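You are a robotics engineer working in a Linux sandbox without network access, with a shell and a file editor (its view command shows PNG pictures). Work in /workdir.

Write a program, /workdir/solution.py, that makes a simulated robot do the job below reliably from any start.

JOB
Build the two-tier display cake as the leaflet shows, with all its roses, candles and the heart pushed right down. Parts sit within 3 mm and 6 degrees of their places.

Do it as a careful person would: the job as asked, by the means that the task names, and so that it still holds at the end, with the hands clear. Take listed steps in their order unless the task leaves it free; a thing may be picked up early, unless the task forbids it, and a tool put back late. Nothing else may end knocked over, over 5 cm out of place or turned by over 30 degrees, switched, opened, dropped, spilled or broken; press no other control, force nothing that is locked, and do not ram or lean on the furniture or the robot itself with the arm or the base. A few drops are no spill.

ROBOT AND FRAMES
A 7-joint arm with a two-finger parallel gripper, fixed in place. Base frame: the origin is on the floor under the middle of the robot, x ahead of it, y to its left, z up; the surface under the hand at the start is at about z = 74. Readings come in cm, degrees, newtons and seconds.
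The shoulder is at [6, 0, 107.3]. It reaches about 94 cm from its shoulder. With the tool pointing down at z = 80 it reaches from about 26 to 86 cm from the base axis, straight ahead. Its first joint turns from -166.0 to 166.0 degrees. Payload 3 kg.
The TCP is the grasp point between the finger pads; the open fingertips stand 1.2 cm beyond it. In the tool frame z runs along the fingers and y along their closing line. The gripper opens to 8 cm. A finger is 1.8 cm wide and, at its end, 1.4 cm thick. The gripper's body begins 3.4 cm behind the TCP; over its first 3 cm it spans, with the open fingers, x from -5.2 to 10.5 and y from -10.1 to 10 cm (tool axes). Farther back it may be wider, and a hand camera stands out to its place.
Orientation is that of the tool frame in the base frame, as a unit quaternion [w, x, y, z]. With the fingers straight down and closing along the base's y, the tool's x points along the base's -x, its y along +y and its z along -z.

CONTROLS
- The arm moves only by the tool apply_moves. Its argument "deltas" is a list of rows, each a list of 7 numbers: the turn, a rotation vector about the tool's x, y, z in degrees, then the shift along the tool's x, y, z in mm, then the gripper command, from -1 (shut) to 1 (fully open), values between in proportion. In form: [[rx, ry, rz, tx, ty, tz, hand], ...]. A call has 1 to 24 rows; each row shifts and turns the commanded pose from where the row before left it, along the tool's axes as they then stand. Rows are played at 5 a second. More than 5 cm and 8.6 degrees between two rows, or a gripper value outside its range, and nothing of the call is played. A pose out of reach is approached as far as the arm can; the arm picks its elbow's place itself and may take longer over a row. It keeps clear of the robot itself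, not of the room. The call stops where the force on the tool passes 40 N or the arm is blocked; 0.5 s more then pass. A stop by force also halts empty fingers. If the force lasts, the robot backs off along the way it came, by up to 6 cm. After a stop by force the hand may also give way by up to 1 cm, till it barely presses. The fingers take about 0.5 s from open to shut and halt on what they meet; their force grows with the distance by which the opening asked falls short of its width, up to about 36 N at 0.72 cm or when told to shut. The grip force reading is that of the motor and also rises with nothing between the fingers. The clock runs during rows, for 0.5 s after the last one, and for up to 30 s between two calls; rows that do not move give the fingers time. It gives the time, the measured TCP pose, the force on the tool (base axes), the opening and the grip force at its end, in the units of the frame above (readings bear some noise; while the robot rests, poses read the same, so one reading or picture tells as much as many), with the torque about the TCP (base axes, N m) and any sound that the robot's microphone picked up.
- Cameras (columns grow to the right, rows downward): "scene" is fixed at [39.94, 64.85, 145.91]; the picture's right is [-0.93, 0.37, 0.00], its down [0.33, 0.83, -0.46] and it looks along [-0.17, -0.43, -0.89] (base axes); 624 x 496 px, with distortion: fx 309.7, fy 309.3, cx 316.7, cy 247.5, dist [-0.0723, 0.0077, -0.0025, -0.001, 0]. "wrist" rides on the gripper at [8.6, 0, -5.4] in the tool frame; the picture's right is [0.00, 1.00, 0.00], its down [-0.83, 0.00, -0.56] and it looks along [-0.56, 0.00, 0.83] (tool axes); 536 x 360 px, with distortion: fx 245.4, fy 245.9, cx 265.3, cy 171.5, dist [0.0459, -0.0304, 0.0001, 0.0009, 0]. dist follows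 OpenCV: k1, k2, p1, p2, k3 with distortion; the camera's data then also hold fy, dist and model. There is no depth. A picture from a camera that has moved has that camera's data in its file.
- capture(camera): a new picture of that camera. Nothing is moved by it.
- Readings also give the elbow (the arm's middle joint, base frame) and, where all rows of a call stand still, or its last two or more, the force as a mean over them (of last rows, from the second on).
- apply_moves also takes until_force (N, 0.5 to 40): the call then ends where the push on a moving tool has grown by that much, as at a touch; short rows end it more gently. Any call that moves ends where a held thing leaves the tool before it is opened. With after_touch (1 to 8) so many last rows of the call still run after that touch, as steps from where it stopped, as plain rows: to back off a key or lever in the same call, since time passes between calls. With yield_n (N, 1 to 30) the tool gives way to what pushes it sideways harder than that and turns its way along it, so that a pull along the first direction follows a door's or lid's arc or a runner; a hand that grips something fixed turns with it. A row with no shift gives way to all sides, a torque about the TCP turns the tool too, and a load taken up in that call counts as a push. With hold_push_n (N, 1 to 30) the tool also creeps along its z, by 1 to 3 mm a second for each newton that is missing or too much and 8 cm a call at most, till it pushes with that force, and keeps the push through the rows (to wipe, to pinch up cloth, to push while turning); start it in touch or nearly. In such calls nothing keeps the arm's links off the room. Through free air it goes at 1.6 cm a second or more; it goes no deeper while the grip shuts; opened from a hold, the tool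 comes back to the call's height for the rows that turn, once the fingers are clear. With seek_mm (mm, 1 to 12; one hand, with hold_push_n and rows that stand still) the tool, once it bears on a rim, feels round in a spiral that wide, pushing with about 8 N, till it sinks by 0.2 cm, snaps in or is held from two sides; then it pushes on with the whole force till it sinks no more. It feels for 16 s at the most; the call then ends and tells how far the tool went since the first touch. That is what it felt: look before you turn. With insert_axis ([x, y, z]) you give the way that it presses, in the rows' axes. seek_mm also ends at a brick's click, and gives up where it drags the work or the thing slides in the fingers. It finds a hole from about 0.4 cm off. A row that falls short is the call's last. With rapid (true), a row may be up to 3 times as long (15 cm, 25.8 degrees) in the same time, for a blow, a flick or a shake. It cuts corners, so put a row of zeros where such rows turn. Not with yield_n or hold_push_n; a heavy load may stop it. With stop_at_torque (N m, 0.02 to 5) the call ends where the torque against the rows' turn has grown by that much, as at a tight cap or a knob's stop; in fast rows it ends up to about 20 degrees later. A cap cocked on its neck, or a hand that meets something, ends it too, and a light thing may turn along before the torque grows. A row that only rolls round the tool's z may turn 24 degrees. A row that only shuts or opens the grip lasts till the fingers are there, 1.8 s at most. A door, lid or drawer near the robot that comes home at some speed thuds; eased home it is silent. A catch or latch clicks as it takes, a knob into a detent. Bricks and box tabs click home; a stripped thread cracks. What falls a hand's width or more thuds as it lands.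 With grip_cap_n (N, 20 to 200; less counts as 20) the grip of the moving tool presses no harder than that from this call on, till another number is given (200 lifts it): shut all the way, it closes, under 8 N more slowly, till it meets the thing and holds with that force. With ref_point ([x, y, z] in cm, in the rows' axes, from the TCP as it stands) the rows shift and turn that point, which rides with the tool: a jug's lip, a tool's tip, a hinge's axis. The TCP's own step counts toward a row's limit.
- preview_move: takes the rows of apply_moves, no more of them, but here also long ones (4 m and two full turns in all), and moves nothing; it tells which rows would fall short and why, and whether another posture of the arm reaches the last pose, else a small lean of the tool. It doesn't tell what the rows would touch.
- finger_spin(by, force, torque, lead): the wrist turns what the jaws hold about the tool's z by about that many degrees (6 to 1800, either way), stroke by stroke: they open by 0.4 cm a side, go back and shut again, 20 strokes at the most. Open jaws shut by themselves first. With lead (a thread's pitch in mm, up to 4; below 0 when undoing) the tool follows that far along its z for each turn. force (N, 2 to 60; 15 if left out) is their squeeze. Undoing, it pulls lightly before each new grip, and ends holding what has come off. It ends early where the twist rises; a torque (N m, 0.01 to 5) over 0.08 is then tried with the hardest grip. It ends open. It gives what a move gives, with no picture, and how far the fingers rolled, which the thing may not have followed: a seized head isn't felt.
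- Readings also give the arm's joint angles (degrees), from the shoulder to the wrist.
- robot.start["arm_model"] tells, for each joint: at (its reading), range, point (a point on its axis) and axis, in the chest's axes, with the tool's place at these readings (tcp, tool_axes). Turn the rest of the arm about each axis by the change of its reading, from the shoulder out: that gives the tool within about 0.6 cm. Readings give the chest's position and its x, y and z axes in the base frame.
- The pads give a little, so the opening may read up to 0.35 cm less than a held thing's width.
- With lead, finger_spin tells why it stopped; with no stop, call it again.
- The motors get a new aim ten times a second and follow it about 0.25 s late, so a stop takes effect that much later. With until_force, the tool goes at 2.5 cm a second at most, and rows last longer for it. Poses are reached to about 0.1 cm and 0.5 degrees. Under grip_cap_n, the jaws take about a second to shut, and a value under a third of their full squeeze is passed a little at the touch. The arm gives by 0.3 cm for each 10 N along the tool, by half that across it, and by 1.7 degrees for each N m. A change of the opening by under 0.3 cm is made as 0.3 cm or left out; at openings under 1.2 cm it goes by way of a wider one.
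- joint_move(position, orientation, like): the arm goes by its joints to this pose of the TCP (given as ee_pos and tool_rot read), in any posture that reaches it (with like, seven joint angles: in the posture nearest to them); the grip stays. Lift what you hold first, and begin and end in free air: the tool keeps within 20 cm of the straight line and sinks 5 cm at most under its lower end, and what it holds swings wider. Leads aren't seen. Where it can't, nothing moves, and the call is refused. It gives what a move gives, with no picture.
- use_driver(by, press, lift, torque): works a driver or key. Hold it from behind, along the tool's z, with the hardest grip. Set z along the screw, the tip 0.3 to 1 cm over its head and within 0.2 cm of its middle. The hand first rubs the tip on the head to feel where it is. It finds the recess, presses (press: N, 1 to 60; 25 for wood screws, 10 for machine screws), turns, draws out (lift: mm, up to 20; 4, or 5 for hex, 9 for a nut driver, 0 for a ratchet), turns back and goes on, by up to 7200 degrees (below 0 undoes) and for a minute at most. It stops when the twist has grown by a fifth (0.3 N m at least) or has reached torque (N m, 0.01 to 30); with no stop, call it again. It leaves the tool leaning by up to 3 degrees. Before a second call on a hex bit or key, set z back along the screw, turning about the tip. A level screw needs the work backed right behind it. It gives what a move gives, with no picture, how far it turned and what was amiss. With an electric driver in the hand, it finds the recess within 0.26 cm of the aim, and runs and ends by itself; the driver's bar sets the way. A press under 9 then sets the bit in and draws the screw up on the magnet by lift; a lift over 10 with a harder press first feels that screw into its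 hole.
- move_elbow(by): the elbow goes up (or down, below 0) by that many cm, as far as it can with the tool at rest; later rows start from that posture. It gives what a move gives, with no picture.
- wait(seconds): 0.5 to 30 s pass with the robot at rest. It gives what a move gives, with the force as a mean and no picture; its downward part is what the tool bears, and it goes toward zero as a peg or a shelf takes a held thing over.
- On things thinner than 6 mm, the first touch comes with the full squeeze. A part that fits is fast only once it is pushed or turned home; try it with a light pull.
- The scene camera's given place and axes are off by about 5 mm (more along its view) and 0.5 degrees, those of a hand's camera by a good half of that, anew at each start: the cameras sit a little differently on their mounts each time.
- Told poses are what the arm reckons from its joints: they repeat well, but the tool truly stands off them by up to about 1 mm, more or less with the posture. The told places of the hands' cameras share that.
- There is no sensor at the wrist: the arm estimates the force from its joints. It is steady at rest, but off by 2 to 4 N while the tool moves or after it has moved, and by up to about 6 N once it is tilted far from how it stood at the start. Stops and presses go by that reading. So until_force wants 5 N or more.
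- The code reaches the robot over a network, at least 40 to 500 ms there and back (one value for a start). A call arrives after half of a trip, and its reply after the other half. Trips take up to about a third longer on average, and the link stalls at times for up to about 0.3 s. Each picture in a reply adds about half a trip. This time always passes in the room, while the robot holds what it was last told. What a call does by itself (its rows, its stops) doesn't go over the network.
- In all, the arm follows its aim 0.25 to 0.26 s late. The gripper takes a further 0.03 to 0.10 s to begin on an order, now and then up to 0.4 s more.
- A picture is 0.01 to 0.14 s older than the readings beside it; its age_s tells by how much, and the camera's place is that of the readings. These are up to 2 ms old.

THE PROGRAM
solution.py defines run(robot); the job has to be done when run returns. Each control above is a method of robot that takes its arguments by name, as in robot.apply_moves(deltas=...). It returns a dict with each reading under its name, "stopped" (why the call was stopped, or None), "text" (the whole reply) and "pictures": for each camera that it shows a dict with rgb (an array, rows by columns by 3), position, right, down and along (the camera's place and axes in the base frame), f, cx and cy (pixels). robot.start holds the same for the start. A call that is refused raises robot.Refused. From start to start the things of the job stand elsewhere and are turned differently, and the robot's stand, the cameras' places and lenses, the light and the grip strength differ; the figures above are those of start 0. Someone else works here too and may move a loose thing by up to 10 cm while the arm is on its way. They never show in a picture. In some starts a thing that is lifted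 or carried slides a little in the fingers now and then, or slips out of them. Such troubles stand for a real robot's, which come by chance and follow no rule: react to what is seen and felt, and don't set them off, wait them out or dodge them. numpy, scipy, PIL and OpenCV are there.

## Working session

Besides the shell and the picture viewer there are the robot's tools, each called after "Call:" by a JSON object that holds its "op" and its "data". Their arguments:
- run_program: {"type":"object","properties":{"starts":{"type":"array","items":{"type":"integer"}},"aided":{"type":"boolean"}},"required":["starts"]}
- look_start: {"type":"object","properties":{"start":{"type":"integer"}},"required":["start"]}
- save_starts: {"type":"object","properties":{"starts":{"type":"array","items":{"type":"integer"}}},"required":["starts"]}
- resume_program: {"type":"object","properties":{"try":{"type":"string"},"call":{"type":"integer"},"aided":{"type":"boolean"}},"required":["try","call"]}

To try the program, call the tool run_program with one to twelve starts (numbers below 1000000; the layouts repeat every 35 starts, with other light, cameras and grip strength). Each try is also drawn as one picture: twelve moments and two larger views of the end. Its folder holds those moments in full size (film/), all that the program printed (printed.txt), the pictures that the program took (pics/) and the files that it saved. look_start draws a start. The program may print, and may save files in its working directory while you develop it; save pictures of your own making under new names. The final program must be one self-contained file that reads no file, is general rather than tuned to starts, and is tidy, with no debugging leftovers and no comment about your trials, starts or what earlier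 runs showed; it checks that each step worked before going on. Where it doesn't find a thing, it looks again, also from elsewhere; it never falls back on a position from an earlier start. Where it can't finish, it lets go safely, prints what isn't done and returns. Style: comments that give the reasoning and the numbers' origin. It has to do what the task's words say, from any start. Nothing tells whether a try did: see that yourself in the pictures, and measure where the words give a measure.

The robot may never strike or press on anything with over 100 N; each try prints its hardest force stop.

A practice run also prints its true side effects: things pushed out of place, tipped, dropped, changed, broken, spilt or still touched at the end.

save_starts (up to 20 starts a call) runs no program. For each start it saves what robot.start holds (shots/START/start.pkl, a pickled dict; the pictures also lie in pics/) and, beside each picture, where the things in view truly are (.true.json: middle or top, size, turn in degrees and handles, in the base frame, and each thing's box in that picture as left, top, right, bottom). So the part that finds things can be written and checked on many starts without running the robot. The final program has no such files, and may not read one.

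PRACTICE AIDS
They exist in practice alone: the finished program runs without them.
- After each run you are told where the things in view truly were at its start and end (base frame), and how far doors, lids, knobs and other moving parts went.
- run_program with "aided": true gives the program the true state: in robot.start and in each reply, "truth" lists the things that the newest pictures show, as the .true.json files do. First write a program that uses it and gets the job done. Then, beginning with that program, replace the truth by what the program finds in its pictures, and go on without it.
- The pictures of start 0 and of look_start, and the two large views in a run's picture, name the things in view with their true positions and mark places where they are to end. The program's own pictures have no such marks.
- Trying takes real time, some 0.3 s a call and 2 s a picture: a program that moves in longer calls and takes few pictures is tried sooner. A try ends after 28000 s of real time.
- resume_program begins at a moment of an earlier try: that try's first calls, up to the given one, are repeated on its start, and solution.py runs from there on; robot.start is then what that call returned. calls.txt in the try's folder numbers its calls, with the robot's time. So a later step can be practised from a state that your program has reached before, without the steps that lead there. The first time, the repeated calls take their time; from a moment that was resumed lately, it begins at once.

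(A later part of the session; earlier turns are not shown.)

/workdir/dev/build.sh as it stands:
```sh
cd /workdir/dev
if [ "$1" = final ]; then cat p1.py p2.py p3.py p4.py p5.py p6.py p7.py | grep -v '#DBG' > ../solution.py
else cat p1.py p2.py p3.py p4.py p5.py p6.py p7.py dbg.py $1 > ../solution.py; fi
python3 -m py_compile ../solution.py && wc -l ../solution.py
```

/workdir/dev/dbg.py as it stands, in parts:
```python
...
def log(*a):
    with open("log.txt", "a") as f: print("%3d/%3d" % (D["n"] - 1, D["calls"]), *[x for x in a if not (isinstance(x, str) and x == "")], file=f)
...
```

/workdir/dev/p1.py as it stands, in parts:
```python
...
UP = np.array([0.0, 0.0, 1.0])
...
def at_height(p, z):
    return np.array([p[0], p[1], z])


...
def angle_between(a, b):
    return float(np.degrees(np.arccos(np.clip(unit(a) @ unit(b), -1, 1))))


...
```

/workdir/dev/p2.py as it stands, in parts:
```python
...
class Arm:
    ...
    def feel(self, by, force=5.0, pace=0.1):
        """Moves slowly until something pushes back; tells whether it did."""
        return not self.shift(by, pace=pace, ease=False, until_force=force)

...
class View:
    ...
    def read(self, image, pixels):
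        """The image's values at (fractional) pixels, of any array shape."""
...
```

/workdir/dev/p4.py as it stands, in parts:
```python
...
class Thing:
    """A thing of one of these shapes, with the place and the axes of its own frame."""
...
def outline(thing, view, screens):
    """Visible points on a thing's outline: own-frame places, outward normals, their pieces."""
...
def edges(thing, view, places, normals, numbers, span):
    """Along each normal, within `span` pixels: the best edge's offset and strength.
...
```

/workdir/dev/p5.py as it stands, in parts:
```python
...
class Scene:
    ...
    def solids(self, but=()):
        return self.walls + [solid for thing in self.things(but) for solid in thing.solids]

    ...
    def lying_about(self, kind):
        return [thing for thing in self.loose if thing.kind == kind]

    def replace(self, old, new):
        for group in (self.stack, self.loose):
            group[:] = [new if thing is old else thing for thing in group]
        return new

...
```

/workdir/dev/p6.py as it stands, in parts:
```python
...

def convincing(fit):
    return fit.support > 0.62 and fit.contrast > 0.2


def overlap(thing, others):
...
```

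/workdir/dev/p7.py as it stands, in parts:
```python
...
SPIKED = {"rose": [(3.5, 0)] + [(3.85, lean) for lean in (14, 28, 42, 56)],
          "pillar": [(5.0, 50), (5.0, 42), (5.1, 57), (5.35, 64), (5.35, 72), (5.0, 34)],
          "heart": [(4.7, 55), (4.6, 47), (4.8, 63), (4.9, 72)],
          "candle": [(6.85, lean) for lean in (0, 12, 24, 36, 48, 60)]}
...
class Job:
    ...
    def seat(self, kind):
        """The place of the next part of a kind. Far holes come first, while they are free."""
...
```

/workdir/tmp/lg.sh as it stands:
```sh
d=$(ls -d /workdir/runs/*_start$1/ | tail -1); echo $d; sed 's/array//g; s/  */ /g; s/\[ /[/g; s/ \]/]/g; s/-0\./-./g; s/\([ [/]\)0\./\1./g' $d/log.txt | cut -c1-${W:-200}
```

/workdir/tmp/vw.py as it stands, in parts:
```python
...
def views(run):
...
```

```bash
cd /workdir && cat dev/p7.py
```

```text
# --------------------------------------------------------------------------------------
# Ways to hold the parts
# --------------------------------------------------------------------------------------

PAD = np.array([0.0, 0.0, 0.35])  # the middle of the finger pads, in the tool's frame

# opening: of the fingers before and after; widths: what the opening reads with the part held;
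# squeeze: newtons; depth: from the mouth of its hole (or the top of pegs or ring) to its seat;
# spin: the turn after which it fits again.
Handling = namedtuple("Handling", "opening widths squeeze depth spin")
HANDLING = {"rose": Handling(3.6, (1.5, 2.8), 25, 2.4, 10),
            "pillar": Handling(3.2, (0.4, 2.3), 200, 2.45, 10),
            "plate": Handling(2.0, (0.12, 0.6), 200, 0.9, 90),
            "tier": Handling(5.56, (4.4, 5.45), 20, 0.8, 90),
            "heart": Handling(2.4, (0.22, 0.75), 200, 2.4, 180),
            "candle": Handling(2.3, (0.8, 1.35), 25, 2.55, 10)}
# For the spiked parts: how far from the tip the pads sit, and the angles between the fingers
# and the spike, the handiest first. Parts that lie are taken aslant and stood up by the wrist.
SPIKED = {"rose": [(3.5, 0)] + [(3.85, lean) for lean in (14, 28, 42, 56)],
          "pillar": [(5.0, 50), (5.0, 42), (5.1, 57), (5.35, 64), (5.35, 72), (5.0, 34)],
          "heart": [(4.7, 55), (4.6, 47), (4.8, 63), (4.9, 72)],
          "candle": [(6.85, lean) for lean in (0, 12, 24, 36, 48, 60)]}
# Where else they can be held, just to move them: the distance from the tip and the thickness.
WAISTS = {"rose": [(3.4, 2.6)],
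          "pillar": [(4.95, 1.7), (2.75, 2.2), (7.2, 2.2), (1.3, 1.0), (8.45, 0.8)],
          "heart": [(4.7, 0.5), (8.5, 3.5), (1.2, 0.5)],
          "candle": [(5.5, 1.1), (7.7, 1.1), (3.0, 1.5)]}


def pose_for(goal, held):
    """Where the tool must be for a thing, given in the tool's frame, to be at `goal`."""
    R = goal.R @ held.R.T
    return goal.p - R @ held.p, R


def spiked_grips(part, height, lean, side):
    """Tool poses round a spiked part, with the fingers closing about level across it."""
    grips, axis = [], part.axis
    surface = max(TABLE, part.corners[:, 2].min() - 0.05)
    fingers = finger_points(HANDLING[part.kind].opening)
    for around in range(0, 360, 9):
        out = frame(axis, UP if abs(axis[2]) < 0.95 else None) @ heading(around)
        y, z = side * np.cross(axis, out), turn(np.cross(axis, out), lean) @ -axis
        if abs(y[2]) > 0.33 or z[2] > -0.45:
            continue
        R = np.column_stack([np.cross(y, z), y, z])
        p = part.point(UP * height) - R @ PAD
        # Over the table the hand rises until its fingertips are free; the pads reach 0.85 down.
        way = unit(UP - y * y[2])
        lift = max(0, surface + 0.14 - (fingers @ R[2] + p[2]).min()) / way[2]
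        if lift < 0.85:
            grips.append((lift + 8 * abs(y[2]), p + way * lift, R))
    return grips


def level_grips(point, across, opening, floor, reach, cost):
    """Tool poses that close along `across` at a point, leaning either way over the table.

    The fingertips reach `reach` cm past the point, but stay above the height `floor`.
    """
    grips = []
    for side in (1, -1):
        for lean in range(-24, 61, 6):
            R = frame(-UP, side * np.cross(across, UP)) @ turn([0, 1, 0], lean)
            p = point - R[:, 2] * (1.2 - reach)
            lift = max(0, floor + 0.14 - (finger_points(opening) @ R[2] + p[2]).min())
            grips.append((cost + abs(lean) / 40 + lift, p + UP * lift, R))
    return grips


def odd_grips(part):
    """Grips, as (opening, poses), that serve only to move a spiked part somewhere else."""
    height, opening = SPIKED[part.kind][0][0], HANDLING[part.kind].opening
    yield opening, [(cost + abs(lean - 90) / 60, p, R) for lean in range(30, 160, 12)
                    for side in (1, -1) for cost, p, R in spiked_grips(part, height, lean, side)]
    if abs(part.axis[2]) > 0.6:
        return
    floor = max(TABLE, part.corners[:, 2].min() - 0.05)
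    along = unit(level(part.axis))
    across = np.cross(UP, along)
    if part.kind == "pillar":
        # Lengthwise, by the collars' outer faces, the fingertips just short of spike and peg.
        yield 6.2, level_grips(part.point(UP * 4.96), along, 6.2, floor, -0.62, 2)
    if part.kind == "heart":
        # Slantwise across the blade, from one straight edge to the other lobe.
        for side in (1, -1):
            middle = part.point(UP * 8.2) + 0.4 * side * across
            yield 4.4, level_grips(middle, unit(along + side * across), 4.4, floor, 0.85, 2)
    # Off its middle or askew: the part swings into line as the fingers close.
    for skew in (0, 10, -10, 20, -20, 30, -30, 45, -45, 60, -60):
        for rank, (height, thickness) in enumerate(WAISTS[part.kind]):
            askew = np.radians(abs(skew))
            opening = (thickness + 1.0 + 1.8 * np.sin(askew)) / np.cos(askew)
            if opening < 7:
                yield opening, level_grips(part.point(UP * height), turn(UP, skew) @ across, opening,
                                           floor, 0.55, abs(skew) / 12 + 0.4 * rank)


def plate_grips(plate):
    """The plate is pinched by the wall of its ring (radius 5.33), between two holes."""
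    grips = []
    for out in AXES @ plate.R.T:
        for side in (1, -1):
            for lean in (0, 14, -14, 28, -28, 40, -40):
                R = turn(out, lean) @ frame(-plate.axis, side * np.cross(out, plate.axis))
                p = plate.point(UP * PLATE_FLOOR) + 5.33 * out
                grips.append((abs(lean) / 14, p + UP * (0.15 - (FINGER @ R[2]).min()), R))
    return grips


def tier_grips(tier):
    """The tier, 10 cm across, is too wide for the hand: it is pinched from hole to side.

    The corner of one fingertip sits in the mouth of the centre hole; the other finger closes
    on the side wall, 21 degrees down from there. It holds where it meets the wall in line
    with the holes' pattern or halfway between.
    """
    grips = []
    for around in range(0, 360, 45):
        for side in (1, -1):
            out = tier.R @ heading(around + 3 * side)
            y = side * turn(np.cross(tier.axis, out), 21) @ out
            square = frame(y, -tier.axis)[:, 0]
            for lean in (44, 38, 51):
                z = turn(y, lean) @ square
                R = np.column_stack([np.cross(y, z), y, z])
                corner = [-0.85, -side * HANDLING["tier"].opening / 2, 1.15]
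                grips.append((abs(lean - 44) / 7, tier.point(UP * TIER_HEIGHT) - R @ corner, R))
    return grips


def centred(held):
    """A spiked part as the closing fingers leave it: its axis midway between the pads."""
    if abs(held.axis[1]) > 0.95:
        return held
    pivot = held.p - held.axis * held.p[1] / held.axis[1] if abs(held.axis[1]) > 0.15 \
        else held.p + held.axis * ((PAD - held.p) @ held.axis)
    return held.moved(-pivot * [0, 1, 0], swing(held.axis, held.axis * [1, 0, 1]), pivot)


# --------------------------------------------------------------------------------------
# The job
# --------------------------------------------------------------------------------------

LEAFLET_ORDER = ("rose", "pillar", "plate", "tier", "heart", "candle")


class Job:
    def __init__(self, robot):
        self.arm, self.scene = Arm(robot), Scene()
        self.pilot = Pilot(self.arm, self.scene)
        self.eyes = Eyes(self.arm, self.pilot, self.scene)
        self.troubles = (Setback, robot.Refused)

    # ---- where things go ----------------------------------------------------------------

    def seat(self, kind):
        """The place of the next part of a kind. Far holes come first, while they are free."""
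        scene, cake = self.scene, self.scene.cake
        if kind == "plate":
            height = CAKE_HEIGHT - HANDLING["pillar"].depth + PILLAR_SHOULDER
            return Thing(kind, cake.point(UP * height), cake.R)
        if kind == "tier":
            return Thing(kind, scene.mounted("plate")[0].point(UP * PLATE_FLOOR), cake.R)
        if kind in ("rose", "pillar"):
            mouths = cake.point((ROSE_HOLES if kind == "rose" else PILLAR_HOLES) + UP * CAKE_HEIGHT)
        else:
            holes = TIER_HOLES[:1] if kind == "heart" else TIER_HOLES[1:]
            mouths = scene.mounted("tier")[0].point(holes + UP * TIER_HEIGHT)
        free = [mouth for mouth in mouths
                if all(np.linalg.norm(level(mouth - part.p)) > 1 for part in scene.mounted(kind))]
        mouth = max(free, key=lambda mouth: (mouth - cake.p) @ cake.R @ [0.3, 1, 0])
        return Thing(kind, mouth - UP * HANDLING[kind].depth, cake.R)

    def placing(self, held):
        """The best station from which a part, held in this way, is put in its place."""
        kind, scene = held.kind, self.scene
        seat, handling = self.seat(kind), HANDLING[kind]
        poses = [(0, *pose_for(Thing(kind, seat.p, seat.R @ turn(UP, spin)), held))
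                 for spin in range(0, 360, handling.spin)]
        work = [scene.cake] + scene.mounted("plate") + scene.mounted("tier")
        return self.pilot.choose(poses, handling.opening, work, handling.depth + 3.5)

    def picking(self, part, grips, opening):
        """The best of some grips on a loose part."""
        work = [part] + [thing for thing in self.scene.things() if thing.kind in HOLDERS + ("cake",)
                         and gap(part.corners, thing.solids) < 0.2]
        # The plate's and the tier's solids are too plain to show where the fingers go in.
        snug = 0.08 if part.kind in SPIKED else -9
        return self.pilot.choose(grips, opening, work, 5.0, snug)

    def plan(self, part):
        """The best grip by which a part can be both taken and put in place: (cost, station)."""
        if part.kind in SPIKED:
            styles = [(0.3 * rank, spiked_grips(part, height, lean, side))
                      for rank, (height, lean) in enumerate(SPIKED[part.kind]) for side in (1, -1)]
        else:
            grips = plate_grips(part) if part.kind == "plate" else tier_grips(part)
            styles = [(0, [grip]) for grip in grips]
        opening = HANDLING[part.kind].opening
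        picks = [(prior, self.picking(part, grips, opening)) for prior, grips in styles]
        best = (np.inf, None)
        for cost, pick in sorted(((prior + pick.cost, pick) for prior, pick in picks if pick),
                                 key=lambda option: option[0]):
            place = cost < best[0] and self.placing(part.seen_from(pick.p, pick.R))
            if place and cost + place.cost < best[0]:
                best = (cost + place.cost, pick)
        return best

    def plan_move(self, part):
        """The best of any grips on a part that has to be laid somewhere else first."""
        best = (np.inf, None)
        for opening, grips in odd_grips(part) if part.kind in SPIKED else ():
            pick = self.picking(part, [grip for grip in grips if grip[0] < best[0]], opening)
            if pick and pick.cost < best[0]:
                best = (pick.cost, pick)
        return best

    # ---- taking -------------------------------------------------------------------------

    def holding(self):
        return self.arm.width > HANDLING[self.scene.held.kind].widths[0]

    def fetch(self, kind):
        """Takes a part of a kind; one that lies awkwardly is laid down anew instead."""
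        parts = self.scene.lying_about(kind)
        if not parts:
            raise Setback("no %s is to be seen" % kind)
        costs = [min(self.plan(part)[0], 50) for part in parts]
        if min(costs) > AWKWARD:
            costs = [min(cost, AWKWARD + self.plan_move(part)[0]) for cost, part in zip(costs, parts)]
        log("fetch", kind, np.array(costs))  #DBG
        part = self.eyes.inspect(parts[int(np.argmin(costs))])
        if kind not in SPIKED:
            self.eyes.locate_stack()
        cost, pick = self.plan(part)
        if cost > AWKWARD:
            other_cost, other = self.plan_move(part)
            if AWKWARD + other_cost < cost:
                log("  re-lay %.1f %.1f" % (cost, other_cost))  #DBG
                self.pick(part, other, np.inf)
                return self.set_down()
        if not pick:
            raise Setback("the hand can't get at the %s" % kind)
        self.pick(part, pick, HANDLING[kind].widths[1])

    def pick(self, part, station, widest):
        arm, scene, kind = self.arm, self.scene, part.kind
        held = part.seen_from(station.p, station.R)
        log("  pick cost %.1f lean %.0f tilt %.0f camz %.2f" % (station.cost, angle_between(held.axis, -UP), angle_between(station.R[:, 2], -UP), station.R[2, 0]))  #DBG
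        arm.set_opening(station.opening)
        self.pilot.travel(station.p + UP * station.rise, station.R, station.posture)
        # A last look, from the posture of the grasp: someone may have moved the part.
        seen = self.eyes.confirm(part, [self.eyes.look()], by_holes=kind == "tier")
        if np.linalg.norm(seen.middle - part.middle) > 0.8:
            raise Setback("the %s has moved" % kind)
        part = seen
        p, R = pose_for(part, held)
        arm.must(arm.glide(p + UP, R, pace=0.5, until_force=10))
        arm.settle(p + UP, R)
        if kind == "tier":
            # Aimed 0.3 too deep, the fingertip bears on the hole's mouth with about 8 N.
            arm.glide(p - 0.3 * UP, R, pace=0.15)
            arm.opening = 4.0
            arm.play([[0] * 6] * 6, grip_cap_n=HANDLING[kind].squeeze)
        else:
            if arm.feel(p - arm.p - UP * (0.6 if kind == "plate" else 0), pace=0.15):
                if arm.p[2] > p[2] + 0.4:
                    raise Setback("the fingers met something above the %s" % kind)
                arm.shift(0.2 * UP, pace=0.2)
            arm.squeeze(HANDLING[kind].squeeze)
        held = part.seen_from(arm.p, arm.R)
        scene.held = centred(held) if kind in SPIKED else held
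        log("  grip w %.2f" % arm.width, arm.p - p, arm.force)  #DBG
        if not self.holding() or arm.width > widest:
            scene.held = None
            arm.set_opening(station.opening)
            raise Setback("the fingers missed the %s" % kind)
        scene.loose.remove(part)
        arm.must(arm.shift(0.7 * UP, pace=0.1 if kind == "tier" else 0.25))
        arm.must(arm.shift((station.rise - 0.7) * UP, pace=1.0))
        if not self.holding():
            raise Setback("the %s slipped out" % kind)
        if kind not in SPIKED:
            self.check_grip(self.eyes.look())

    def check_grip(self, view):
        """Sees how the part sits in the fingers: wide ones sag, and any may slide or turn."""
        arm, scene = self.arm, self.scene
        part = scene.held.moved(arm.p, arm.R)
        pivot = arm.p + arm.R @ PAD
        if part.kind in SPIKED:
            kept = Fit(part, [view], np.array([0.04, 0.04, 0.04, 0.5, 0.5, 0.5]), (), (2, 2), arm.R, pivot)
            fit = max((Fit(part.moved(0, turn(arm.R[:, 1], by), pivot), [view],
                           np.array([0.35, 0.05, 0.35, 1, 8, 1]), (), (10, 6, 4, 3, 2, 2), arm.R, pivot)
                       for by in (0, 12, -12, 26, -26)), key=lambda fit: fit.support)
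            # One picture tells depth less well than the grasp did: trust it only for a real slip.
            seen_to_move = np.abs(view.project(fit.thing.corners) - view.project(part.corners)).max()
            slipped = fit.support > max(0.55, kept.support + 0.1) and seen_to_move > 4
            log("  in hand kept %.2f wide %.2f px %.1f" % (kept.support, fit.support, seen_to_move), "SLIP" * slipped, "tip", arm.R.T @ (fit.thing.p - part.p), "ang %.1f" % angle_between(fit.thing.axis, part.axis), "| was", err(part, arm.R), "fit", err(fit.thing, arm.R))  #DBG
        else:
            fit = Fit(part, [view], np.array([0.12, 0.08, 0.12, 3, 3, 3]), (), (10, 6, 4, 3, 2, 2), arm.R, pivot)
            slipped = fit.support > 0.5
            log("  in hand %.2f/%d" % (fit.support, fit.count), fit.thing.middle - part.middle, "ang %.1f" % angle_of(fit.thing.R @ part.R.T), "| was", err(part), "fit", err(fit.thing))  #DBG
        if slipped:
            scene.held = fit.thing.seen_from(arm.p, arm.R)
        return slipped

    # ---- putting ------------------------------------------------------------------------

    def let_go(self, part):
        """Opens the fingers and draws them clear: the heart's blade bars the way up."""
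        arm = self.arm
        arm.set_opening(max(HANDLING[part.kind].opening, arm.width + 1.1))
        self.scene.held = None
        if part.kind == "heart" and part.axis[2] > 0.7:
            arm.shift(-3.5 * arm.R[:, 2], pace=0.8)
        else:
            arm.shift(5 * UP, pace=1.0)

    def set_down(self):
        """Lays the held part on a free spot beside the cake, its spike pointing outward."""
        arm, scene = self.arm, self.scene
        held, solids = scene.held, scene.solids()
        rest = RESTS[held.kind][0][0]
        if held.kind in SPIKED:
            leans = [frame(-UP) @ turn([0, 1, 0], by) for by in range(-60, 61, 4)]
        else:
            leans = [swing(held.axis, UP)]
        opening = max(HANDLING[held.kind].opening, arm.width + 1.1)
        points = np.vstack([held.corners, finger_points(opening)])
        poses = []
        for spot in (scene.cake.p + heading(a) * r for a in range(0, 360, 20) for r in (22, 27)):
            outward = spot - SHOULDER
            free = gap(spot[None] + UP, solids, 11) - np.ptp(held.corners, axis=0).max() / 2
            if free < 2 or not 34 < np.linalg.norm(level(outward)) < 66:
                continue
            for lean in leans:
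                askew = abs(angle_between(lean @ held.axis, UP) - angle_between(rest.axis, UP))
                for by in range(-180, 180, 30):
                    R = turn(UP, azimuth(outward) + by - azimuth(-lean @ held.axis)) @ lean
                    p = at_height(spot - R @ held.middle, TABLE + 0.1 - (points @ R[2]).min())
                    poses.append((askew / 4 + abs(by) / 45 + (11 - free) / 3, p, R))
        station = self.pilot.choose(poses, opening, (), 6.0)
        if not station:
            raise Setback("there is no room to lay the %s down" % held.kind)
        self.pilot.travel(station.p + UP * station.rise, station.R, station.posture)
        arm.must(arm.glide(station.p + 1.5 * UP, station.R, pace=1.0))
        if not arm.feel(-2.5 * UP, pace=0.12):
            raise Setback("the table is not felt")
        arm.shift(0.1 * UP, pace=0.1)
        part = held.moved(arm.p, arm.R)
        log("  set down", scene.cake.R.T @ (part.middle - scene.cake.p), "tilt %.0f" % angle_between(part.axis, UP))  #DBG
        self.let_go(part)
        self.eyes.find_again(part)

    def lower(self, seat, offset):
        """Lowers the held part at its seat until it bears; returns how high it then is."""
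        arm, depth = self.arm, HANDLING[seat.kind].depth
        p, R = pose_for(seat, self.scene.held)
        above = p + offset + UP * (depth + 0.7)
        arm.must(arm.glide(above, R, pace=0.8))
        arm.settle(above, R)
        touched = arm.feel(-UP * (depth + 1.7), pace=0.12)
        log("  lowered", offset[:2], touched, "high %.2f" % (arm.p[2] - p[2]), arm.force, "w %.2f" % arm.width)  #DBG
        if not touched or not self.holding():
            raise Setback("the %s finds no seat" % seat.kind)
        return arm.p[2] - p[2]

    def place(self):
        """Puts the held part in its place and checks that it sits there."""
        arm, scene, eyes = self.arm, self.scene, self.eyes
        kind = scene.held.kind
        depth = HANDLING[kind].depth
        if kind in SPIKED:
            eyes.locate_stack()
        for _ in range(2):
            station = self.placing(scene.held)
            if not station:
                return self.set_down()
            self.pilot.travel(station.p + UP * station.rise, station.R, station.posture)
            if not self.holding():
                raise Setback("the %s slipped out" % kind)
            before = scene.held
            self.check_grip(eyes.look())
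            if angle_between(before.axis, scene.held.axis) < 5:
                break
        log("  place cost %.1f" % station.cost)  #DBG
        seat = Thing(kind, self.seat(kind).p, station.R @ before.R)
        # Misses are tried along the camera's line of sight first: it judges that way worst.
        ahead = unit(level(arm.R @ (scene.held.p - CAMERA_PLACE)))
        aside = np.cross(UP, ahead)
        step = 0.3 if kind in SPIKED else 0.18
        for a, b in ((0, 0), (1, 0), (-1, 0), (0, 1), (0, -1), (2, 0), (-2, 0),
                     (1, 1), (-1, 1), (1, -1), (-1, -1)):
            high = self.lower(seat, step * (a * ahead + b * aside))
            if high < 0.5 * depth:
                break
            arm.shift(0.7 * UP, pace=0.35)
        else:
            raise Setback("the %s does not go in" % kind)
        self.let_go(seat)
        scene.stack.append(seat)
        self.check_seat(seat)

    def check_seat(self, seat):
        """Looks whether a part that was let go stands in its place, right down."""
        scene, eyes = self.scene, self.eyes
        slack = np.array([0.06, 0.06, 0.4, 1.5, 1.5, 3] if seat.kind in SPIKED
                         else [0.3, 0.3, 0.4, 3, 3, 0.1])
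        view = eyes.look()
        fit = eyes.refit(seat, [view], slack)
        log("  seated %.2f/%.2f/%d" % (fit.support, fit.contrast, fit.count), fit.thing.middle - seat.middle, "tilt %.1f" % angle_between(fit.thing.axis, UP), "| seat", err(seat))  #DBG
        if seat.kind == "tier":
            top = seat.point(UP * TIER_HEIGHT)
            scene.replace(seat, eyes.by_holes(seat, eyes.look_at(top, 17)))

    # ---- the whole ----------------------------------------------------------------------

    def recover(self, trouble):
        """Backs off after a setback, and looks anew at whatever may have changed."""
        arm, scene = self.arm, self.scene
        print("Trying again: %s." % trouble)
        log("SETBACK", trouble)  #DBG
        if scene.held and not self.holding():
            scene.held = None
        if not scene.held:
            arm.set_opening(min(arm.width + 0.5, 8))
        if not self.pilot.in_the_open(arm.p, arm.R):
            arm.shift(4 * UP, pace=0.5, until_force=15)
        self.surveyed = bool(scene.held)

    def build(self):
        scene = self.scene
        self.calibrated = self.surveyed = False
        for kind in LEAFLET_ORDER:
            for _ in range(2 * KIT[kind] + 8):
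                if len(scene.mounted(kind)) == KIT[kind]:
                    break
                try:
                    if not self.calibrated:
                        self.eyes.get_bearings()
                        self.calibrated = True
                    if not self.surveyed:
                        self.eyes.survey()
                        self.surveyed = True
                    if not scene.held:
                        self.fetch(kind)
                    if scene.held:
                        self.place()
                except self.troubles as trouble:
                    self.recover(trouble)
            if len(scene.mounted(kind)) < KIT[kind]:
                return

    def finish(self):
        """Lets go of what is still held, takes the hand clear and tells what isn't done."""
        scene = self.scene
        try:
            if scene.held:
                self.set_down()
            self.eyes.overview([(0, -15)])
        except self.troubles as trouble:
            print("The hand could not be put away: %s." % trouble)
        undone = ["%d of %d %s" % (KIT[kind] - len(scene.mounted(kind)), KIT[kind], kind)
                  for kind in LEAFLET_ORDER if len(scene.mounted(kind)) < KIT[kind]]
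        print("Not in place: %s." % ", ".join(undone) if undone else "The cake is built.")


AWKWARD = 9.0


def run(robot):
    job = Job(robot)
    debug(job, robot)  #DBG
    job.build()
    job.finish()
```

```bash
cd /workdir && bash tmp/lg.sh 2 | grep -E "lowered|seated|grip w" | cut -c1-170; cat dev/x6.py | sed -n 1,50p
```

```text
 11/ 31 grip w 2.40 [.01 -.03 .06] [1.33 -.63 .38]
 13/ 45 lowered [. .] True high -.01 [-1. -.5 .] w 2.40
 14/ 48 seated .98/.65/64 [. -.01 .05] tilt .6 | seat e[-.03 .04 -.] t0/0
 16/ 61 grip w 2.37 [.02 -.02 .5] [-.06 -1.24 .21]
 18/ 73 lowered [-. .] True high -.02 [.2 2. 1.7] w 2.37
 19/ 76 seated 1.00/.43/64 [.02 .05 -.03] tilt .4 | seat e[-.07 -.11 -.] t0/0
 21/ 86 grip w 2.40 [-.02 -.05 .03] [-.69 -.53 .6]
 23/ 97 lowered [. .] True high -.00 [.4 -.8 1.3] w 2.40
 24/100 seated .97/.69/65 [. .03 .06] tilt .7 | seat e[-.02 -.07 -.] t0/0
 26/111 grip w 2.43 [.1 .02 -.08] [-.78 1.18 1.68]
 28/122 lowered [. .] True high .03 [-1.7 1.1 2.1] w 2.43
 29/125 seated .97/.49/67 [.02 .03 -.] tilt 1.1 | seat e[-.06 -.03 .] t0/0
 31/136 grip w 1.59 [.03 -. .03] [-.16 1.98 1.21]
 33/145 lowered [-. .] True high 1.83 [.5 -2.3 -.2] w 1.59
 33/148 lowered [-.19 .23] True high 1.39 [.1 -2.3 -2.2] w 1.59
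 33/153 lowered [.19 -.23] True high 2.23 [-.5 -1.4 .8] w 1.59
 33/158 lowered [-.23 -.19] True high 2.24 [-.8 -1.3 -1.1] w 1.59
 33/163 lowered [.23 .19] True high 2.22 [-1. -2.4 .4] w 1.59
 33/168 lowered [-.38 .46] True high 2.38 [.2 -.6 .6] w 1.59
 33/173 lowered [.38 -.46] True high 2.38 [.5 -1.2 -1.1] w 1.59
 33/178 lowered [-.42 .04] True high 2.25 [1.1 -1.3 -.4] w 1.59
 33/183 lowered [-.04 -.42] True high 2.39 [1. .1 .2] w 1.59
 33/188 lowered [.04 .42] True high 2.37 [-.7 -1.1 .3] w 1.59
 33/193 lowered [.42 -.04] True high 2.38 [.2 -2.4 .2] w 1.59
 35/203 lowered [-. .] True high 1.62 [-3.7 .6 -.8] w 1.59
 35/209 lowered [-.19 .23] True high .02 [-.3 -2. -1.8] w 1.59
 36/212 seated .83/-.18/198 [. .01 -.09] tilt .0 | seat e[-.05 -.03 .] t0/0
 38/224 grip w 1.59 [.05 -. .02] [.03 -.97 2.35]
 40/238 lowered [-. .] True high -.02 [-.7 1.2 -2.] w 1.59
 41/241 seated .96/-.00/180 [.01 -.01 -.06] tilt .3 | seat e[.01 -.04 .] t0/0
 43/252 grip w 1.59 [.03 .05 -.01] [-1.29 .55 1.5]
 45/265 lowered [-. .] True high -.08 [-1.8 -.7 1.9] w 1.59
 46/268 seated .83/-.06/195 [-.03 -.03 -.08] tilt .4 | seat e[.01 -.01 .] t0/0
 48/281 grip w 1.59 [.02 .05 -.08] [-.55 -.9 1.36]
 50/295 lowered [. .] True high 1.16 [-.2 2.6 1.8] w 1.59
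 51/298 seated .97/.03/64 [-.01 .01 .] tilt .4 | seat e[.02 .05 .] t0/0
 54/312 grip w .33 [.04 .01 -.06] [-1.07 -.64 -.56]
 56/322 lowered [. .] True high -.03 [-2.7 -.1 .3] w .33
 57/325 seated .94/.43/149 [. .06 .01] tilt .1 | seat e[-.08 -.13 .03] t0/0 y0.0

TIER_HOLES = np.vstack([np.zeros(3), 3.39 * DIAGONALS]); TIER_BORES = np.full(5, 0.26)
def tier_pose(v, c, yaw, reach=2.5, turns=range(-44, 46, 3)):
    h, px, c, yaw = sight_holes(v, c, yaw, TIER_HOLES, TIER_BORES, reach, turns)
    g = least_squares(lambda u: hole_misses(v, h, px, at_height(u, c[2]), u[2]), [*c[:2], yaw])
    return at_height(g.x, c[2]), g.x[2], len(h)
def pinch(b, side, slope, th):
    y = side * (heading(b) * np.cos(np.radians(slope)) - UP * np.sin(np.radians(slope))); z0 = unit(-UP + y * y[2]); x0 = np.cross(y, z0)
    z = z0 * np.cos(np.radians(th)) + x0 * np.sin(np.radians(th)); return np.column_stack([np.cross(y, z), y, z])
def run(robot):
    x = X(robot); arm, pilot = x.arm, x.pilot
    x.mount = np.array(MOUNT); x.frame_up(np.array([63.47, -8.12, 82.2]), 0.1)
    try:
        T = x.both(); x.world(T); t = [t for t in T if t["name"] == "top tier"][0]; top = at_height(t["centre"], 79.5); yaw = 0
        pilot.solids["upper"] = [Can(x.C, x.C + UP * 6.2, 7.5)]
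        w = 5 / np.cos(np.radians(21)) + 0.2; arm.set_opening(w)
        C = [(0, top - pinch(b + 3 * s, s, 21, 44) @ [-0.85, -s * w / 2, 1.15], pinch(b + 3 * s, s, 21, 44), (b, s)) for b in range(0, 360, 45) for s in (1, -1)]
        _, p, R, (b, s), q = pilot.choose(C, w, but=(t["key"],), rise=15); print(b, s); k = np.array([-0.85, -s * w / 2, 1.15])
        pilot.travel(p + UP * 15, R, q); arm.glide(p + UP * 4); top, yaw, n = tier_pose(x.snap("hover"), top, yaw); p = top - R @ k
        arm.glide(p + UP * 0.5, R); arm.settle(p + UP * 0.5, R); arm.glide(p - UP * 0.3, pace=0.15); arm.opening = 4.0; arm.play([[0] * 6] * 6, grip_cap_n=20); x.st("pinch")
        pc = arm.p; x.snap("pinched"); x.tell("top tier", top)
        arm.shift(UP * 0.7, pace=0.1); arm.shift(UP * 14.7, pace=1.5); x.snap("up"); x.tell("top tier", top); x.st("up")
        arm.glide(at_height(x.C + pc - top, arm.p[2]), turn(UP, 1 - yaw) @ R, pace=1.5); x.snap("over"); x.tell("top tier", x.C)
        arm.shift(-UP * 0.7); x.profile(1.5, 0.15, 8); x.snap("down"); x.tell("top tier", x.C); x.st("down")
        arm.set_opening(w + 0.4); arm.shift(UP * 3); x.snap("free"); x.tell("top tier", x.C)
        del pilot.solids[t["key"]]; pilot.solids["upper"].append(Can(x.C, x.C + UP * 10.95, 5))
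        v = x.look("tier top", x.C + UP * 11, 16); top, yaw, n = tier_pose(v, at_height(x.C, 93.15), 0); print(top, yaw, n)
        # heart
        h = [t for t in T if t["name"] == "heart topper"][0]; c = np.array(h["centre"]); x.look("heart", c, 14); x.look("heart2", c, 14, (45,)); h2 = [t for t in x.T if t["name"] == "heart topper"][0]; print(h2)
        tip = heading(h["yaw"] + 90); al = 42; z = -UP * np.cos(np.radians(al)) + tip * np.sin(np.radians(al)); R = frame(z, tip)
        g = c - tip * 0.3; p = g - R @ [-0.4, 0, 0.8]; arm.set_opening(2.5); low = (hand_points(2.5) @ R.T + p)[:, 2].min(); p = p + UP * (74.12 - low)
        print("room", pilot.room(p, R, 2.5, but=(h["key"],)), "lift", 74.12 - low)
        pilot.travel(p + UP * 5, R); x.snap("h hover"); arm.glide(p + UP * 0.6, R); arm.settle(p + UP * 0.6, R); arm.glide(p, R, pace=0.2); arm.squeeze(20); x.st("heart grip"); x.snap("h grip"); x.tell("heart topper", c)
        axis = R.T @ unit(tip + UP * 0.052); tl = R.T @ (c - arm.p) + axis * 4.75
        arm.shift(UP * 6, pace=1); x.snap("h up"); x.tell("heart topper", c); del pilot.solids[h["key"]]
        R2 = frame(-UP, x.F[:, 1]) @ frame(axis, [0, 0, 1]).T; p2 = top - R2 @ tl
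        pilot.travel(p2 + UP * 3, R2); arm.settle(p2 + UP * 1, R2); x.snap("h over"); x.tell("heart topper", top); arm.glide(p2 + UP * 0.15, pace=0.3); x.profile(3.2, 0.2, 14); x.snap("h in"); x.tell("heart topper", top)
        arm.set_opening(2.5); arm.shift(-R2[:, 2] * 5); x.snap("h free"); x.tell("heart topper", top)
        pilot.solids["heart"] = [Box(top + UP * 5.7, x.F, (3.6, 0.5, 3)), Can(top, top + UP * 5, 0.3)]
        for i, cd in enumerate([t for t in T if t["name"] == "cake candle"][:2]):
            c = np.array(cd["centre"]); x.look("candle", c, 16, (40,)); c = np.array(min([t["centre"] for t in x.T if t["name"] == "cake candle"], key=lambda u: np.linalg.norm(u - c))); g = at_height(c, 74.6 + 7.2); arm.set_opening(2.2)
            _, p, R, _, q = pilot.choose([(0, g, frame(-UP, heading(a)), a) for a in range(0, 360, 15)], 2.2, but=(cd["key"],), floors=("block",))
            pilot.travel(p + UP * 6, R, q); x.snap("c hover"); arm.glide(p + UP * 2, R); arm.settle(p + UP * 2, R); arm.glide(p, R, pace=0.6); arm.squeeze(20); x.st("candle grip"); tl = R.T @ (at_height(c, 74.6) - arm.p); x.snap("c grip")
            arm.shift(UP * 9, pace=1); x.snap("c up"); del pilot.solids[cd["key"]]; hole = top + turn(UP, yaw) @ TIER_HOLES[2 + i]
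            _, p, R, _, q = pilot.choose([(0, hole - UP * 2.4 - frame(-UP, heading(a)) @ tl, frame(-UP, heading(a)), a) for a in range(0, 360, 15)], 2.0, rise=9)
            pilot.travel(p + UP * 9, R, q); arm.glide(p + UP * 3.4, R); arm.settle(p + UP * 3.4, R); x.snap("c over"); x.tell("cake candle", hole); arm.glide(p + UP * 2.55, pace=0.3); x.profile(3.2, 0.2, 14); x.snap("c in"); x.tell("cake candle", hole)
            arm.set_opening(2.0); arm.shift(UP * 6); x.snap("c free"); x.tell("cake candle", hole); pilot.solids["c%d" % i] = [Can(hole, hole + UP * 6.3, 0.55)]
        x.look("end", top, 22, (50,)); x.look("end2", top, 22, (15,))
    finally:
        x.save()
```

```bash
cd /workdir && python3 - <<'E'
import re
s=open('dev/p6.py').read()
s=s.replace('''def convincing(fit):
    return fit.support > 0.62 and fit.contrast > 0.2
''','''def convincing(fit):
    """From near by, the tier's rim of pearls is too bumpy for much of its outline to fit."""
    return fit.support > (0.4 if fit.thing.kind == "tier" else 0.62) and fit.contrast > 0.2
''')
open('dev/p6.py','w').write(s)
s=open('dev/p7.py').read()
s=s.replace('''        touched = arm.feel(-UP * (depth + 1.7), pace=0.12)
        log(''','''        touched = arm.feel(-UP * (depth + 1.7), pace=0.12)
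        high = arm.p[2] - p[2]
        if touched and seat.kind in SPIKED and 0.1 < high < depth - 0.35:
            # The spike is in its bore and rubs there: a firmer push takes it home.
            log("  rubs at %.2f" % high)  #DBG
            arm.feel(-UP * (high + 0.8), force=14, pace=0.12)
        log(''')
open('dev/p7.py','w').write(s)
E
bash dev/build.sh
```

```text
2083 ../solution.py
```

Call:
{"op": "run_program", "data": {"starts": [2,0], "aided": true}}

```text
start 2: the program ran to its end; ended at 769 s after 362 calls; force stops 0; side effects: none; picture: runs/028_start2/film.png
truly, at the start (base frame, cm): cake pillar middle [53.3, 34.3, 75.1], turned -118.0 degrees; sugar rose middle [65.3, -25.7, 76.7], turned -101.0 degrees; cake pillar middle [35.3, 21.2, 75.1], turned -86.0 degrees; sugar rose middle [64.3, -30.8, 76.7], turned -101.0 degrees; cake pillar middle [35.2, 0.6, 75.1], turned -142.0 degrees; sugar rose middle [63.2, -35.9, 76.7], turned -101.0 degrees; cake pillar middle [44.7, 24.7, 75.1], turned -41.0 degrees; sugar rose middle [70.4, -26.8, 76.7], turned -101.0 degrees; separator plate middle [70.0, 25.0, 77.6], turned -46.0 degrees; top tier middle [75.3, 8.8, 76.7], turned -90.0 degrees; heart topper middle [46.5, -22.2, 74.6], turned -106.0 degrees; cake candle middle [69.4, -31.9, 78.9], turned -101.0 degrees; cake candle middle [68.3, -36.9, 78.9], turned -101.0 degrees; cake candle middle [75.5, -27.8, 78.9], turned -101.0 degrees; cake candle middle [74.5, -32.9, 78.9], turned -101.0 degrees; display cake middle [63.6, -8.0, 78.1], turned -90.0 degrees
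truly, at the end (base frame, cm): cake pillar middle [68.0, -12.4, 83.9], turned -151.0 degrees; sugar rose middle [55.8, -8.0, 81.9], turned 29.0 degrees; cake pillar middle [68.0, -3.6, 83.9], turned -91.0 degrees; cake pillar middle [59.3, -12.4, 83.9], turned 179.0 degrees; sugar rose middle [63.7, -15.9, 81.9], turned 9.0 degrees; cake pillar middle [59.2, -3.7, 83.9], turned 20.0 degrees; sugar rose middle [63.6, -0.2, 81.9], turned 119.0 degrees; separator plate middle [63.7, -8.0, 87.8], turned -179.0 degrees; top tier middle [75.3, 8.8, 76.7], turned -90.0 degrees; heart topper middle [46.5, -22.2, 74.6], turned -106.0 degrees; cake candle middle [69.3, -31.9, 78.9], turned -101.0 degrees; cake candle middle [68.3, -37.0, 78.9], turned -101.0 degrees; cake candle middle [75.5, -27.8, 78.9], turned -101.0 degrees; cake candle middle [74.4, -32.9, 78.9], turned -101.0 degrees; display cake middle [63.6, -8.0, 78.1], turned -90.0 degrees; pillar block middle [54.6, 16.5, 75.5], turned -90.0 degrees
Trying again: the tier is not where it was.
Trying again: the tier is not where it was.
Trying again: the tier is not where it was.
Trying again: the tier is not where it was.
Trying again: the tier is not where it was.
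Trying again: the tier is not where it was.
Trying again: the tier is not where it was.
Trying again: the tier is not where it was.
Trying again: the tier is not where it was.
Trying again: the tier is not where it was.
Not in place: 1 of 1 tier, 1 of 1 heart, 4 of 4 candle.

start 0: the program crashed; ended at 71 s after 37 calls; force stops 0; side effects: dc rose0 is still touched; picture: runs/028_start0/film.png
truly, at the start (base frame, cm): cake pillar middle [29.9, 43.0, 75.1], turned -109.0 degrees; sugar rose middle [63.3, 28.5, 76.7], turned -18.0 degrees; cake pillar middle [41.7, 62.4, 75.1], turned -12.0 degrees; sugar rose middle [68.3, 26.9, 76.7], turned -18.0 degrees; cake pillar middle [45.7, 36.6, 75.1], turned -140.0 degrees; sugar rose middle [73.2, 25.3, 76.7], turned -18.0 degrees; cake pillar middle [12.4, 67.3, 75.1], turned 110.0 degrees; sugar rose middle [64.9, 33.5, 76.7], turned -18.0 degrees; separator plate middle [36.0, 75.8, 77.6], turned -31.0 degrees; top tier middle [50.6, 70.1, 76.7], turned -45.0 degrees; heart topper middle [56.2, 17.3, 74.6], turned -114.0 degrees; cake candle middle [69.9, 31.9, 78.9], turned -18.0 degrees; cake candle middle [74.8, 30.3, 78.9], turned -18.0 degrees; cake candle middle [66.5, 38.4, 78.9], turned -18.0 degrees; cake candle middle [71.5, 36.8, 78.9], turned -18.0 degrees; display cake middle [54.2, 49.9, 78.1], turned -45.0 degrees
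truly, at the end (base frame, cm): cake pillar middle [29.9, 43.0, 75.1], turned -109.0 degrees; sugar rose middle [59.7, 55.4, 87.8], turned -63.0 degrees; cake pillar middle [41.7, 62.4, 75.1], turned -12.0 degrees; sugar rose middle [68.3, 26.9, 76.7], turned -18.0 degrees; sugar rose middle [73.2, 25.3, 76.7], turned -18.0 degrees; cake pillar middle [12.4, 67.3, 75.1], turned 110.0 degrees; sugar rose middle [64.9, 33.5, 76.7], turned -18.0 degrees; separator plate middle [36.0, 75.8, 77.6], turned -31.0 degrees; top tier middle [50.6, 70.1, 76.7], turned -45.0 degrees; heart topper middle [56.2, 17.3, 74.6], turned -114.0 degrees; cake candle middle [69.9, 31.9, 78.9], turned -18.0 degrees; cake candle middle [74.8, 30.3, 78.9], turned -18.0 degrees; cake candle middle [66.5, 38.4, 78.9], turned -18.0 degrees; cake candle middle [71.5, 36.8, 78.9], turned -18.0 degrees; display cake middle [54.2, 49.9, 78.1], turned -45.0 degrees; leaflet middle [75.5, 70.3, 87.3], turned -46.0 degrees
Traceback (most recent call last):
  File "solution.py", line 2047, in run
    job.build()
    ~~~~~~~~~^^
  File "solution.py", line 2021, in build
    self.place()
    ~~~~~~~~~~^^
  File "solution.py", line 1956, in place
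    self.check_grip(eyes.look())
    ~~~~~~~~~~~~~~~^^^^^^^^^^^^^
  File "solution.py", line 1866, in check_grip
    log("  in hand kept %.2f wide %.2f px %.1f" % (kept.support, fit.support, seen_to_move), "SLIP" * slipped, "tip", arm.R.T @ (fit.thing.p - part.p), "ang %.1f" % angle_between(fit.thing.axis, part.axis), "| was", err(part, arm.R), "fit", err(fit.thing, arm.R))  #DBG
                                                                                             ~~~~~~~^~~~~~~~~
TypeError: can't multiply sequence by non-int of type 'numpy.bool'
```

```bash
cd /workdir && sed -i 's/"SLIP" \* slipped/"SLIP" * bool(slipped)/' dev/p7.py && bash tmp/lg.sh 2 | grep -E "lowered|rubs|tier|holes" | cut -c1-170 | sed -n 1,30p; bash tmp/lg.sh 0 | tail -8 | cut -c1-200
```

```text
 9/ 21 tier .97/.77 .96/.76 .35/-.01 .19/.04 .21/.05 .40/.18
 9/ 21 survey [('tier', -17, 12, 3), ('plate', -33, 6, 4), ('riser', -33, 6, 2), ('block', 24, 6, 1), ('rose', 18, 2, 3), ('rose', 23, 1, 3), ('candle', 25, 11, 5), ('can
 13/ 44 lowered [. .] True high .00 [-.4 1.1 .4] w 2.40
 18/ 71 rubs at .80
 18/ 72 lowered [. .] True high -.02 [1.3 -.4 2.] w 2.43
 23/101 lowered [. .] True high -.01 [-.2 .9 .2] w 2.43
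 28/124 lowered [. .] True high -.01 [1.3 .9 1.1] w 2.43
 33/151 rubs at .42
 33/152 lowered [-. .] True high -.00 [-.8 -.9 .5] w 1.59
 38/180 rubs at 1.77
 38/181 lowered [. -.] True high .01 [-1.8 .3 -2.5] w 1.59
 43/207 rubs at 1.88
 43/208 lowered [-. .] True high .01 [-2. .4 1.8] w 1.59
 48/237 lowered [. .] True high -.04 [-.3 2.9 3.] w 1.59
 50/243 holes 4 [-. -.] yaw 44.5 rms .39
 54/264 lowered [. -.] True high -.01 [-1. 1.1 -.1] w .30
 55/267 fetch tier [.28]
 56/269 confirm tier .29/.37/160 [.05 .07 -.] e[-.02 -.01 .04] t0/0 y0.5
 56/269 SETBACK the tier is not where it was
 59/277 tier .91/.71 .34/.11 .27/.05 .34/-.03 .18/.04 .32/.09
 59/277 survey [('tier', -17, 12, 3), ('block', 24, 6, 2), ('candle', 20, 12, 5), ('candle', 24, 6, 5), ('candle', 25, 11, 5), ('candle', 29, 5, 5), ('bar', -24, -9, 1), 
 59/277 fetch tier [.28]
 60/279 confirm tier .22/.37/160 [.01 .08 -.] e[-.06 -. .04] t0/0 y-.4
 60/279 SETBACK the tier is not where it was
 63/287 tier .86/.67 .37/.15 .16/.04 .20/.05 .42/.04 .32/.08
 63/287 survey [('tier', -17, 12, 3), ('block', 24, 6, 2), ('candle', 24, 6, 5), ('candle', 25, 11, 5), ('candle', 20, 12, 5), ('candle', 29, 5, 5), ('bar', -24, -9, 1), 
 63/287 fetch tier [.28]
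 64/289 confirm tier .16/.36/160 [-. .12 -.] e[-.07 -. .04] t0/0 y0.5
 64/289 SETBACK the tier is not where it was
 67/297 tier .88/.71 .41/.10 .19/.04 .17/-.01 .42/.09 .31/.10
 9/ 21 survey [('tier', -17, 12, 3), ('plate', -31, 6, 4), ('riser', -31, 6, 2), ('block', 24, -2, 2), ('rose', 22, -8, 3), ('rose', 26, -6, 3), ('rose', 19, -4, 3), ('candle', 22, 3, 5), ('candle', 2
 9/ 21 fetch rose [.01 .31 .8 .32]
 10/ 23 confirm rose 1.00/.54/52 [-.21 -.12 -.] e[.06 -.05 .01] t0/0
 10/ 23 pick cost .0 lean 0 tilt 0 camz .00
 11/ 26 confirm rose .91/.36/66 [-.05 -.03 -.] e[.01 -.08 .01] t0/0
 11/ 31 grip w 2.44 [.02 .07 .09] [-.47 .46 -.74]
 12/ 35 cake 1.00/.74/137 [-.01 .03 -.]
 12/ 35 stack 8 [-.02 -.01] turn .03 res .02
```

```bash
cd /workdir && cat tmp/vw.py tmp/drw.py | head -60; rm -f tmp/a.png; OMP_NUM_THREADS=1 python3 tmp/vw.py start2 "[56]" 2.2 1
```

```text
import glob,sys
exec(open('/workdir/solution.py').read().replace('def run(robot)','def run_(robot)')); exec(open('/workdir/tmp/drw.py').read())
def log(*a): print(*a)
def views(run):
    d=sorted(glob.glob('/workdir/runs/*%s/views.pkl'%run))[-1]; f=open(d,'rb'); out=[]
    while True:
        try: r=pickle.load(f)
        except EOFError: return out
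        v=View(r['pic'],r['mount'],r['gains']); v.hide_fingers(r['p'],r['R'],r['w']); v.r=r; sc=Scene()
        for g in ('fixtures','stack','loose'): setattr(sc,g,[Thing(*t) for t in r[g]])
        for w in r['walls']:
            o=(Box if 'axes' in w else Can).__new__(Box if 'axes' in w else Can); o.__dict__=w; sc.walls.append(o)
        sc.held=Thing(*r['held'][0]) if r['held'] else None; v.sc=sc; v.held=[sc.held.moved(r['p'],r['R'])] if sc.held else []; out.append(v)
class RB:
    start=dict(ee_pos=[40,26,111.5],tool_rot=[0,0,1,0],gripper_width=8,wrist_force=[0,0,0]); start['joint angles']=[37,-22,0,135,0,67,37]; Refused=KeyError
def job_at(v):
    j=Job(RB); j.scene.__dict__=v.sc.__dict__; a=j.arm; r=v.r; a.p,a.R,a.q,a.width=r['p'],r['R'],r['q'],r['w']; D['truth']=r['truth']; return j
if __name__=='__main__':
    V=views(sys.argv[1]); ims=[]; k=float(sys.argv[3]) if len(sys.argv)>3 else 1
    for i in eval(sys.argv[2]):
        v=V[i]; im=draw(v,v.sc.things()+v.held,v.sc.solids() if 0 else (),k=int(np.ceil(k))); im=cv2.resize(im,(int(536*k),int(360*k)),interpolation=cv2.INTER_AREA); cv2.putText(im,str(i),(5,20),0,.6,(255,255,0),2); ims.append(im)
    save(ims,min(len(ims),int(sys.argv[4]) if len(sys.argv)>4 else 3))
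def draw(v,things,screens=(),k=2):
    im=cv2.resize(v.rgb,None,fx=k,fy=k,interpolation=cv2.INTER_CUBIC).clip(0,255).astype(np.uint8).copy()
    for t in things:
        pl,n,_=outline(t,v,screens)
        for u in v.project(t.point(pl)): cv2.circle(im,tuple(np.round((u+.5)*k-.5).astype(int).tolist()),1 if k>2 else 0,(0,255,0),-1)
    return im
def crop(v,things,at,half=50,k=3):
    im=np.pad(draw(v,things,k=k),((half*k,)*2,(half*k,)*2,(0,0))); u=np.clip(v.project(at),0,v.size-1).astype(int)*k
    return im[u[1]:u[1]+2*half*k,u[0]:u[0]+2*half*k]
def save(ims,nc=4):
    ims=list(ims)+[ims[0]*0]*(-len(ims)%nc); cv2.imwrite('/workdir/tmp/a.png',np.vstack([np.hstack(ims[i:i+nc]) for i in range(0,len(ims),nc)])[...,::-1])
```

View /workdir/tmp/a.png

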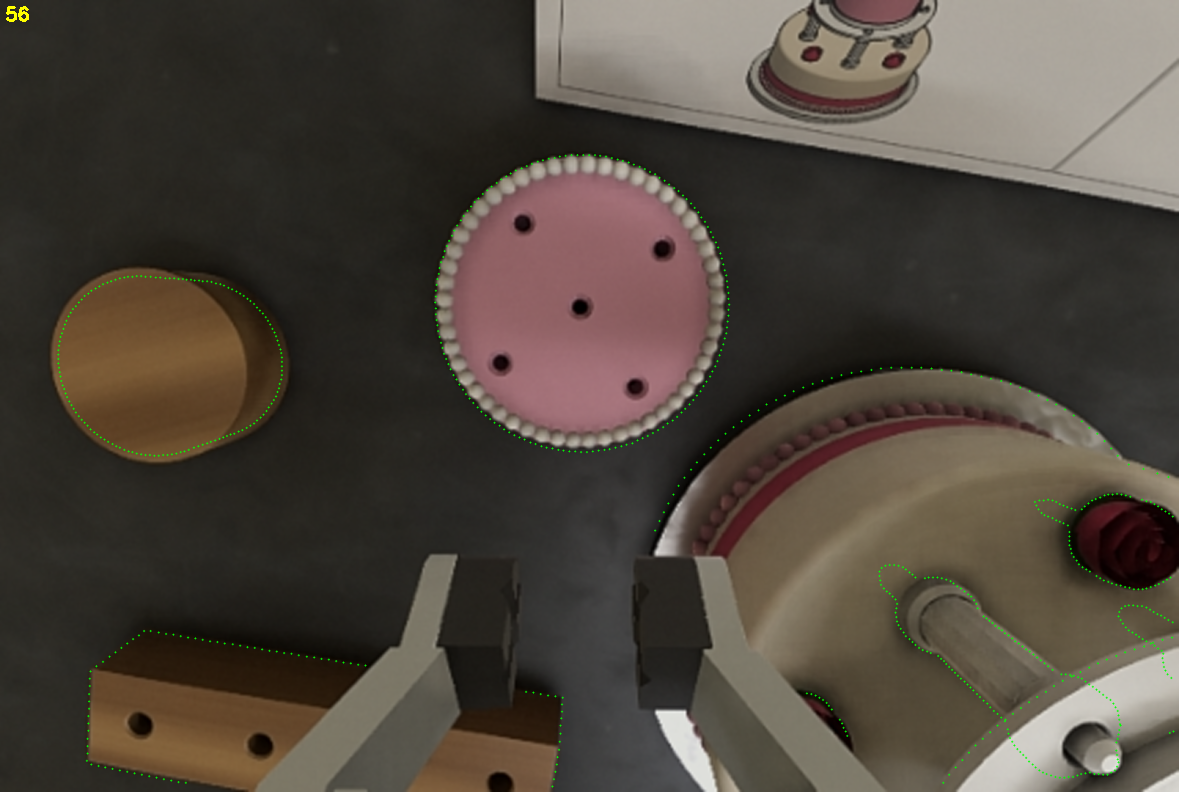

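```bash
cd /workdir && cat > tmp/tt.py <<'E'
exec(open('/workdir/tmp/vw.py').read().split("if __name__")[0])
V=views('028_start2')
def truth(v):
    t=[u for u in v.r['truth'] if u['name']=='top tier']
    return Thing('tier',at_height(t[0]['centre'],74)) if t else None
for i in [7,8,9,35,36,50,55,56,60,64]:
    v=V[i]; t=truth(v)
    if t is None: continue
    pl,n,num=outline(t,v,v.sc.solids(v.sc.lying_about('tier')))
    if len(pl)<20: continue
    off,st,c=edges(t,v,pl,n,num,3); d=np.linalg.norm(v.place-t.middle)
    print(i,'d %.0f slant %.0f'%(d,angle_between(v.place-t.middle,UP)),[ (k,int((num==k).sum()),'%.2f'%(np.median(off[num==k])*d/245),'%.2f'%np.std(off[num==k]), '%.0f'%np.median(st[num==k])) for k in np.unique(num).tolist()])
E
OMP_NUM_THREADS=1 python3 tmp/tt.py
```

```text
7 d 47 slant 30 [(1, 57, '0.05', '0.36', '90'), (2, 44, '-0.27', '0.35', '212')]
8 d 45 slant 25 [(1, 51, '-0.05', '0.21', '75'), (2, 44, '-0.04', '0.24', '179')]
9 d 62 slant 49 [(1, 36, '0.11', '0.90', '64')]
50 d 26 slant 41 [(1, 21, '-0.14', '0.15', '23')]
55 d 25 slant 28 [(1, 18, '0.11', '0.09', '101'), (2, 17, '-0.08', '0.49', '154')]
56 d 21 slant 1 [(2, 160, '-0.13', '0.35', '160')]
60 d 21 slant 1 [(2, 160, '-0.13', '0.62', '162')]
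64 d 21 slant 1 [(2, 160, '-0.14', '0.72', '163')]
```

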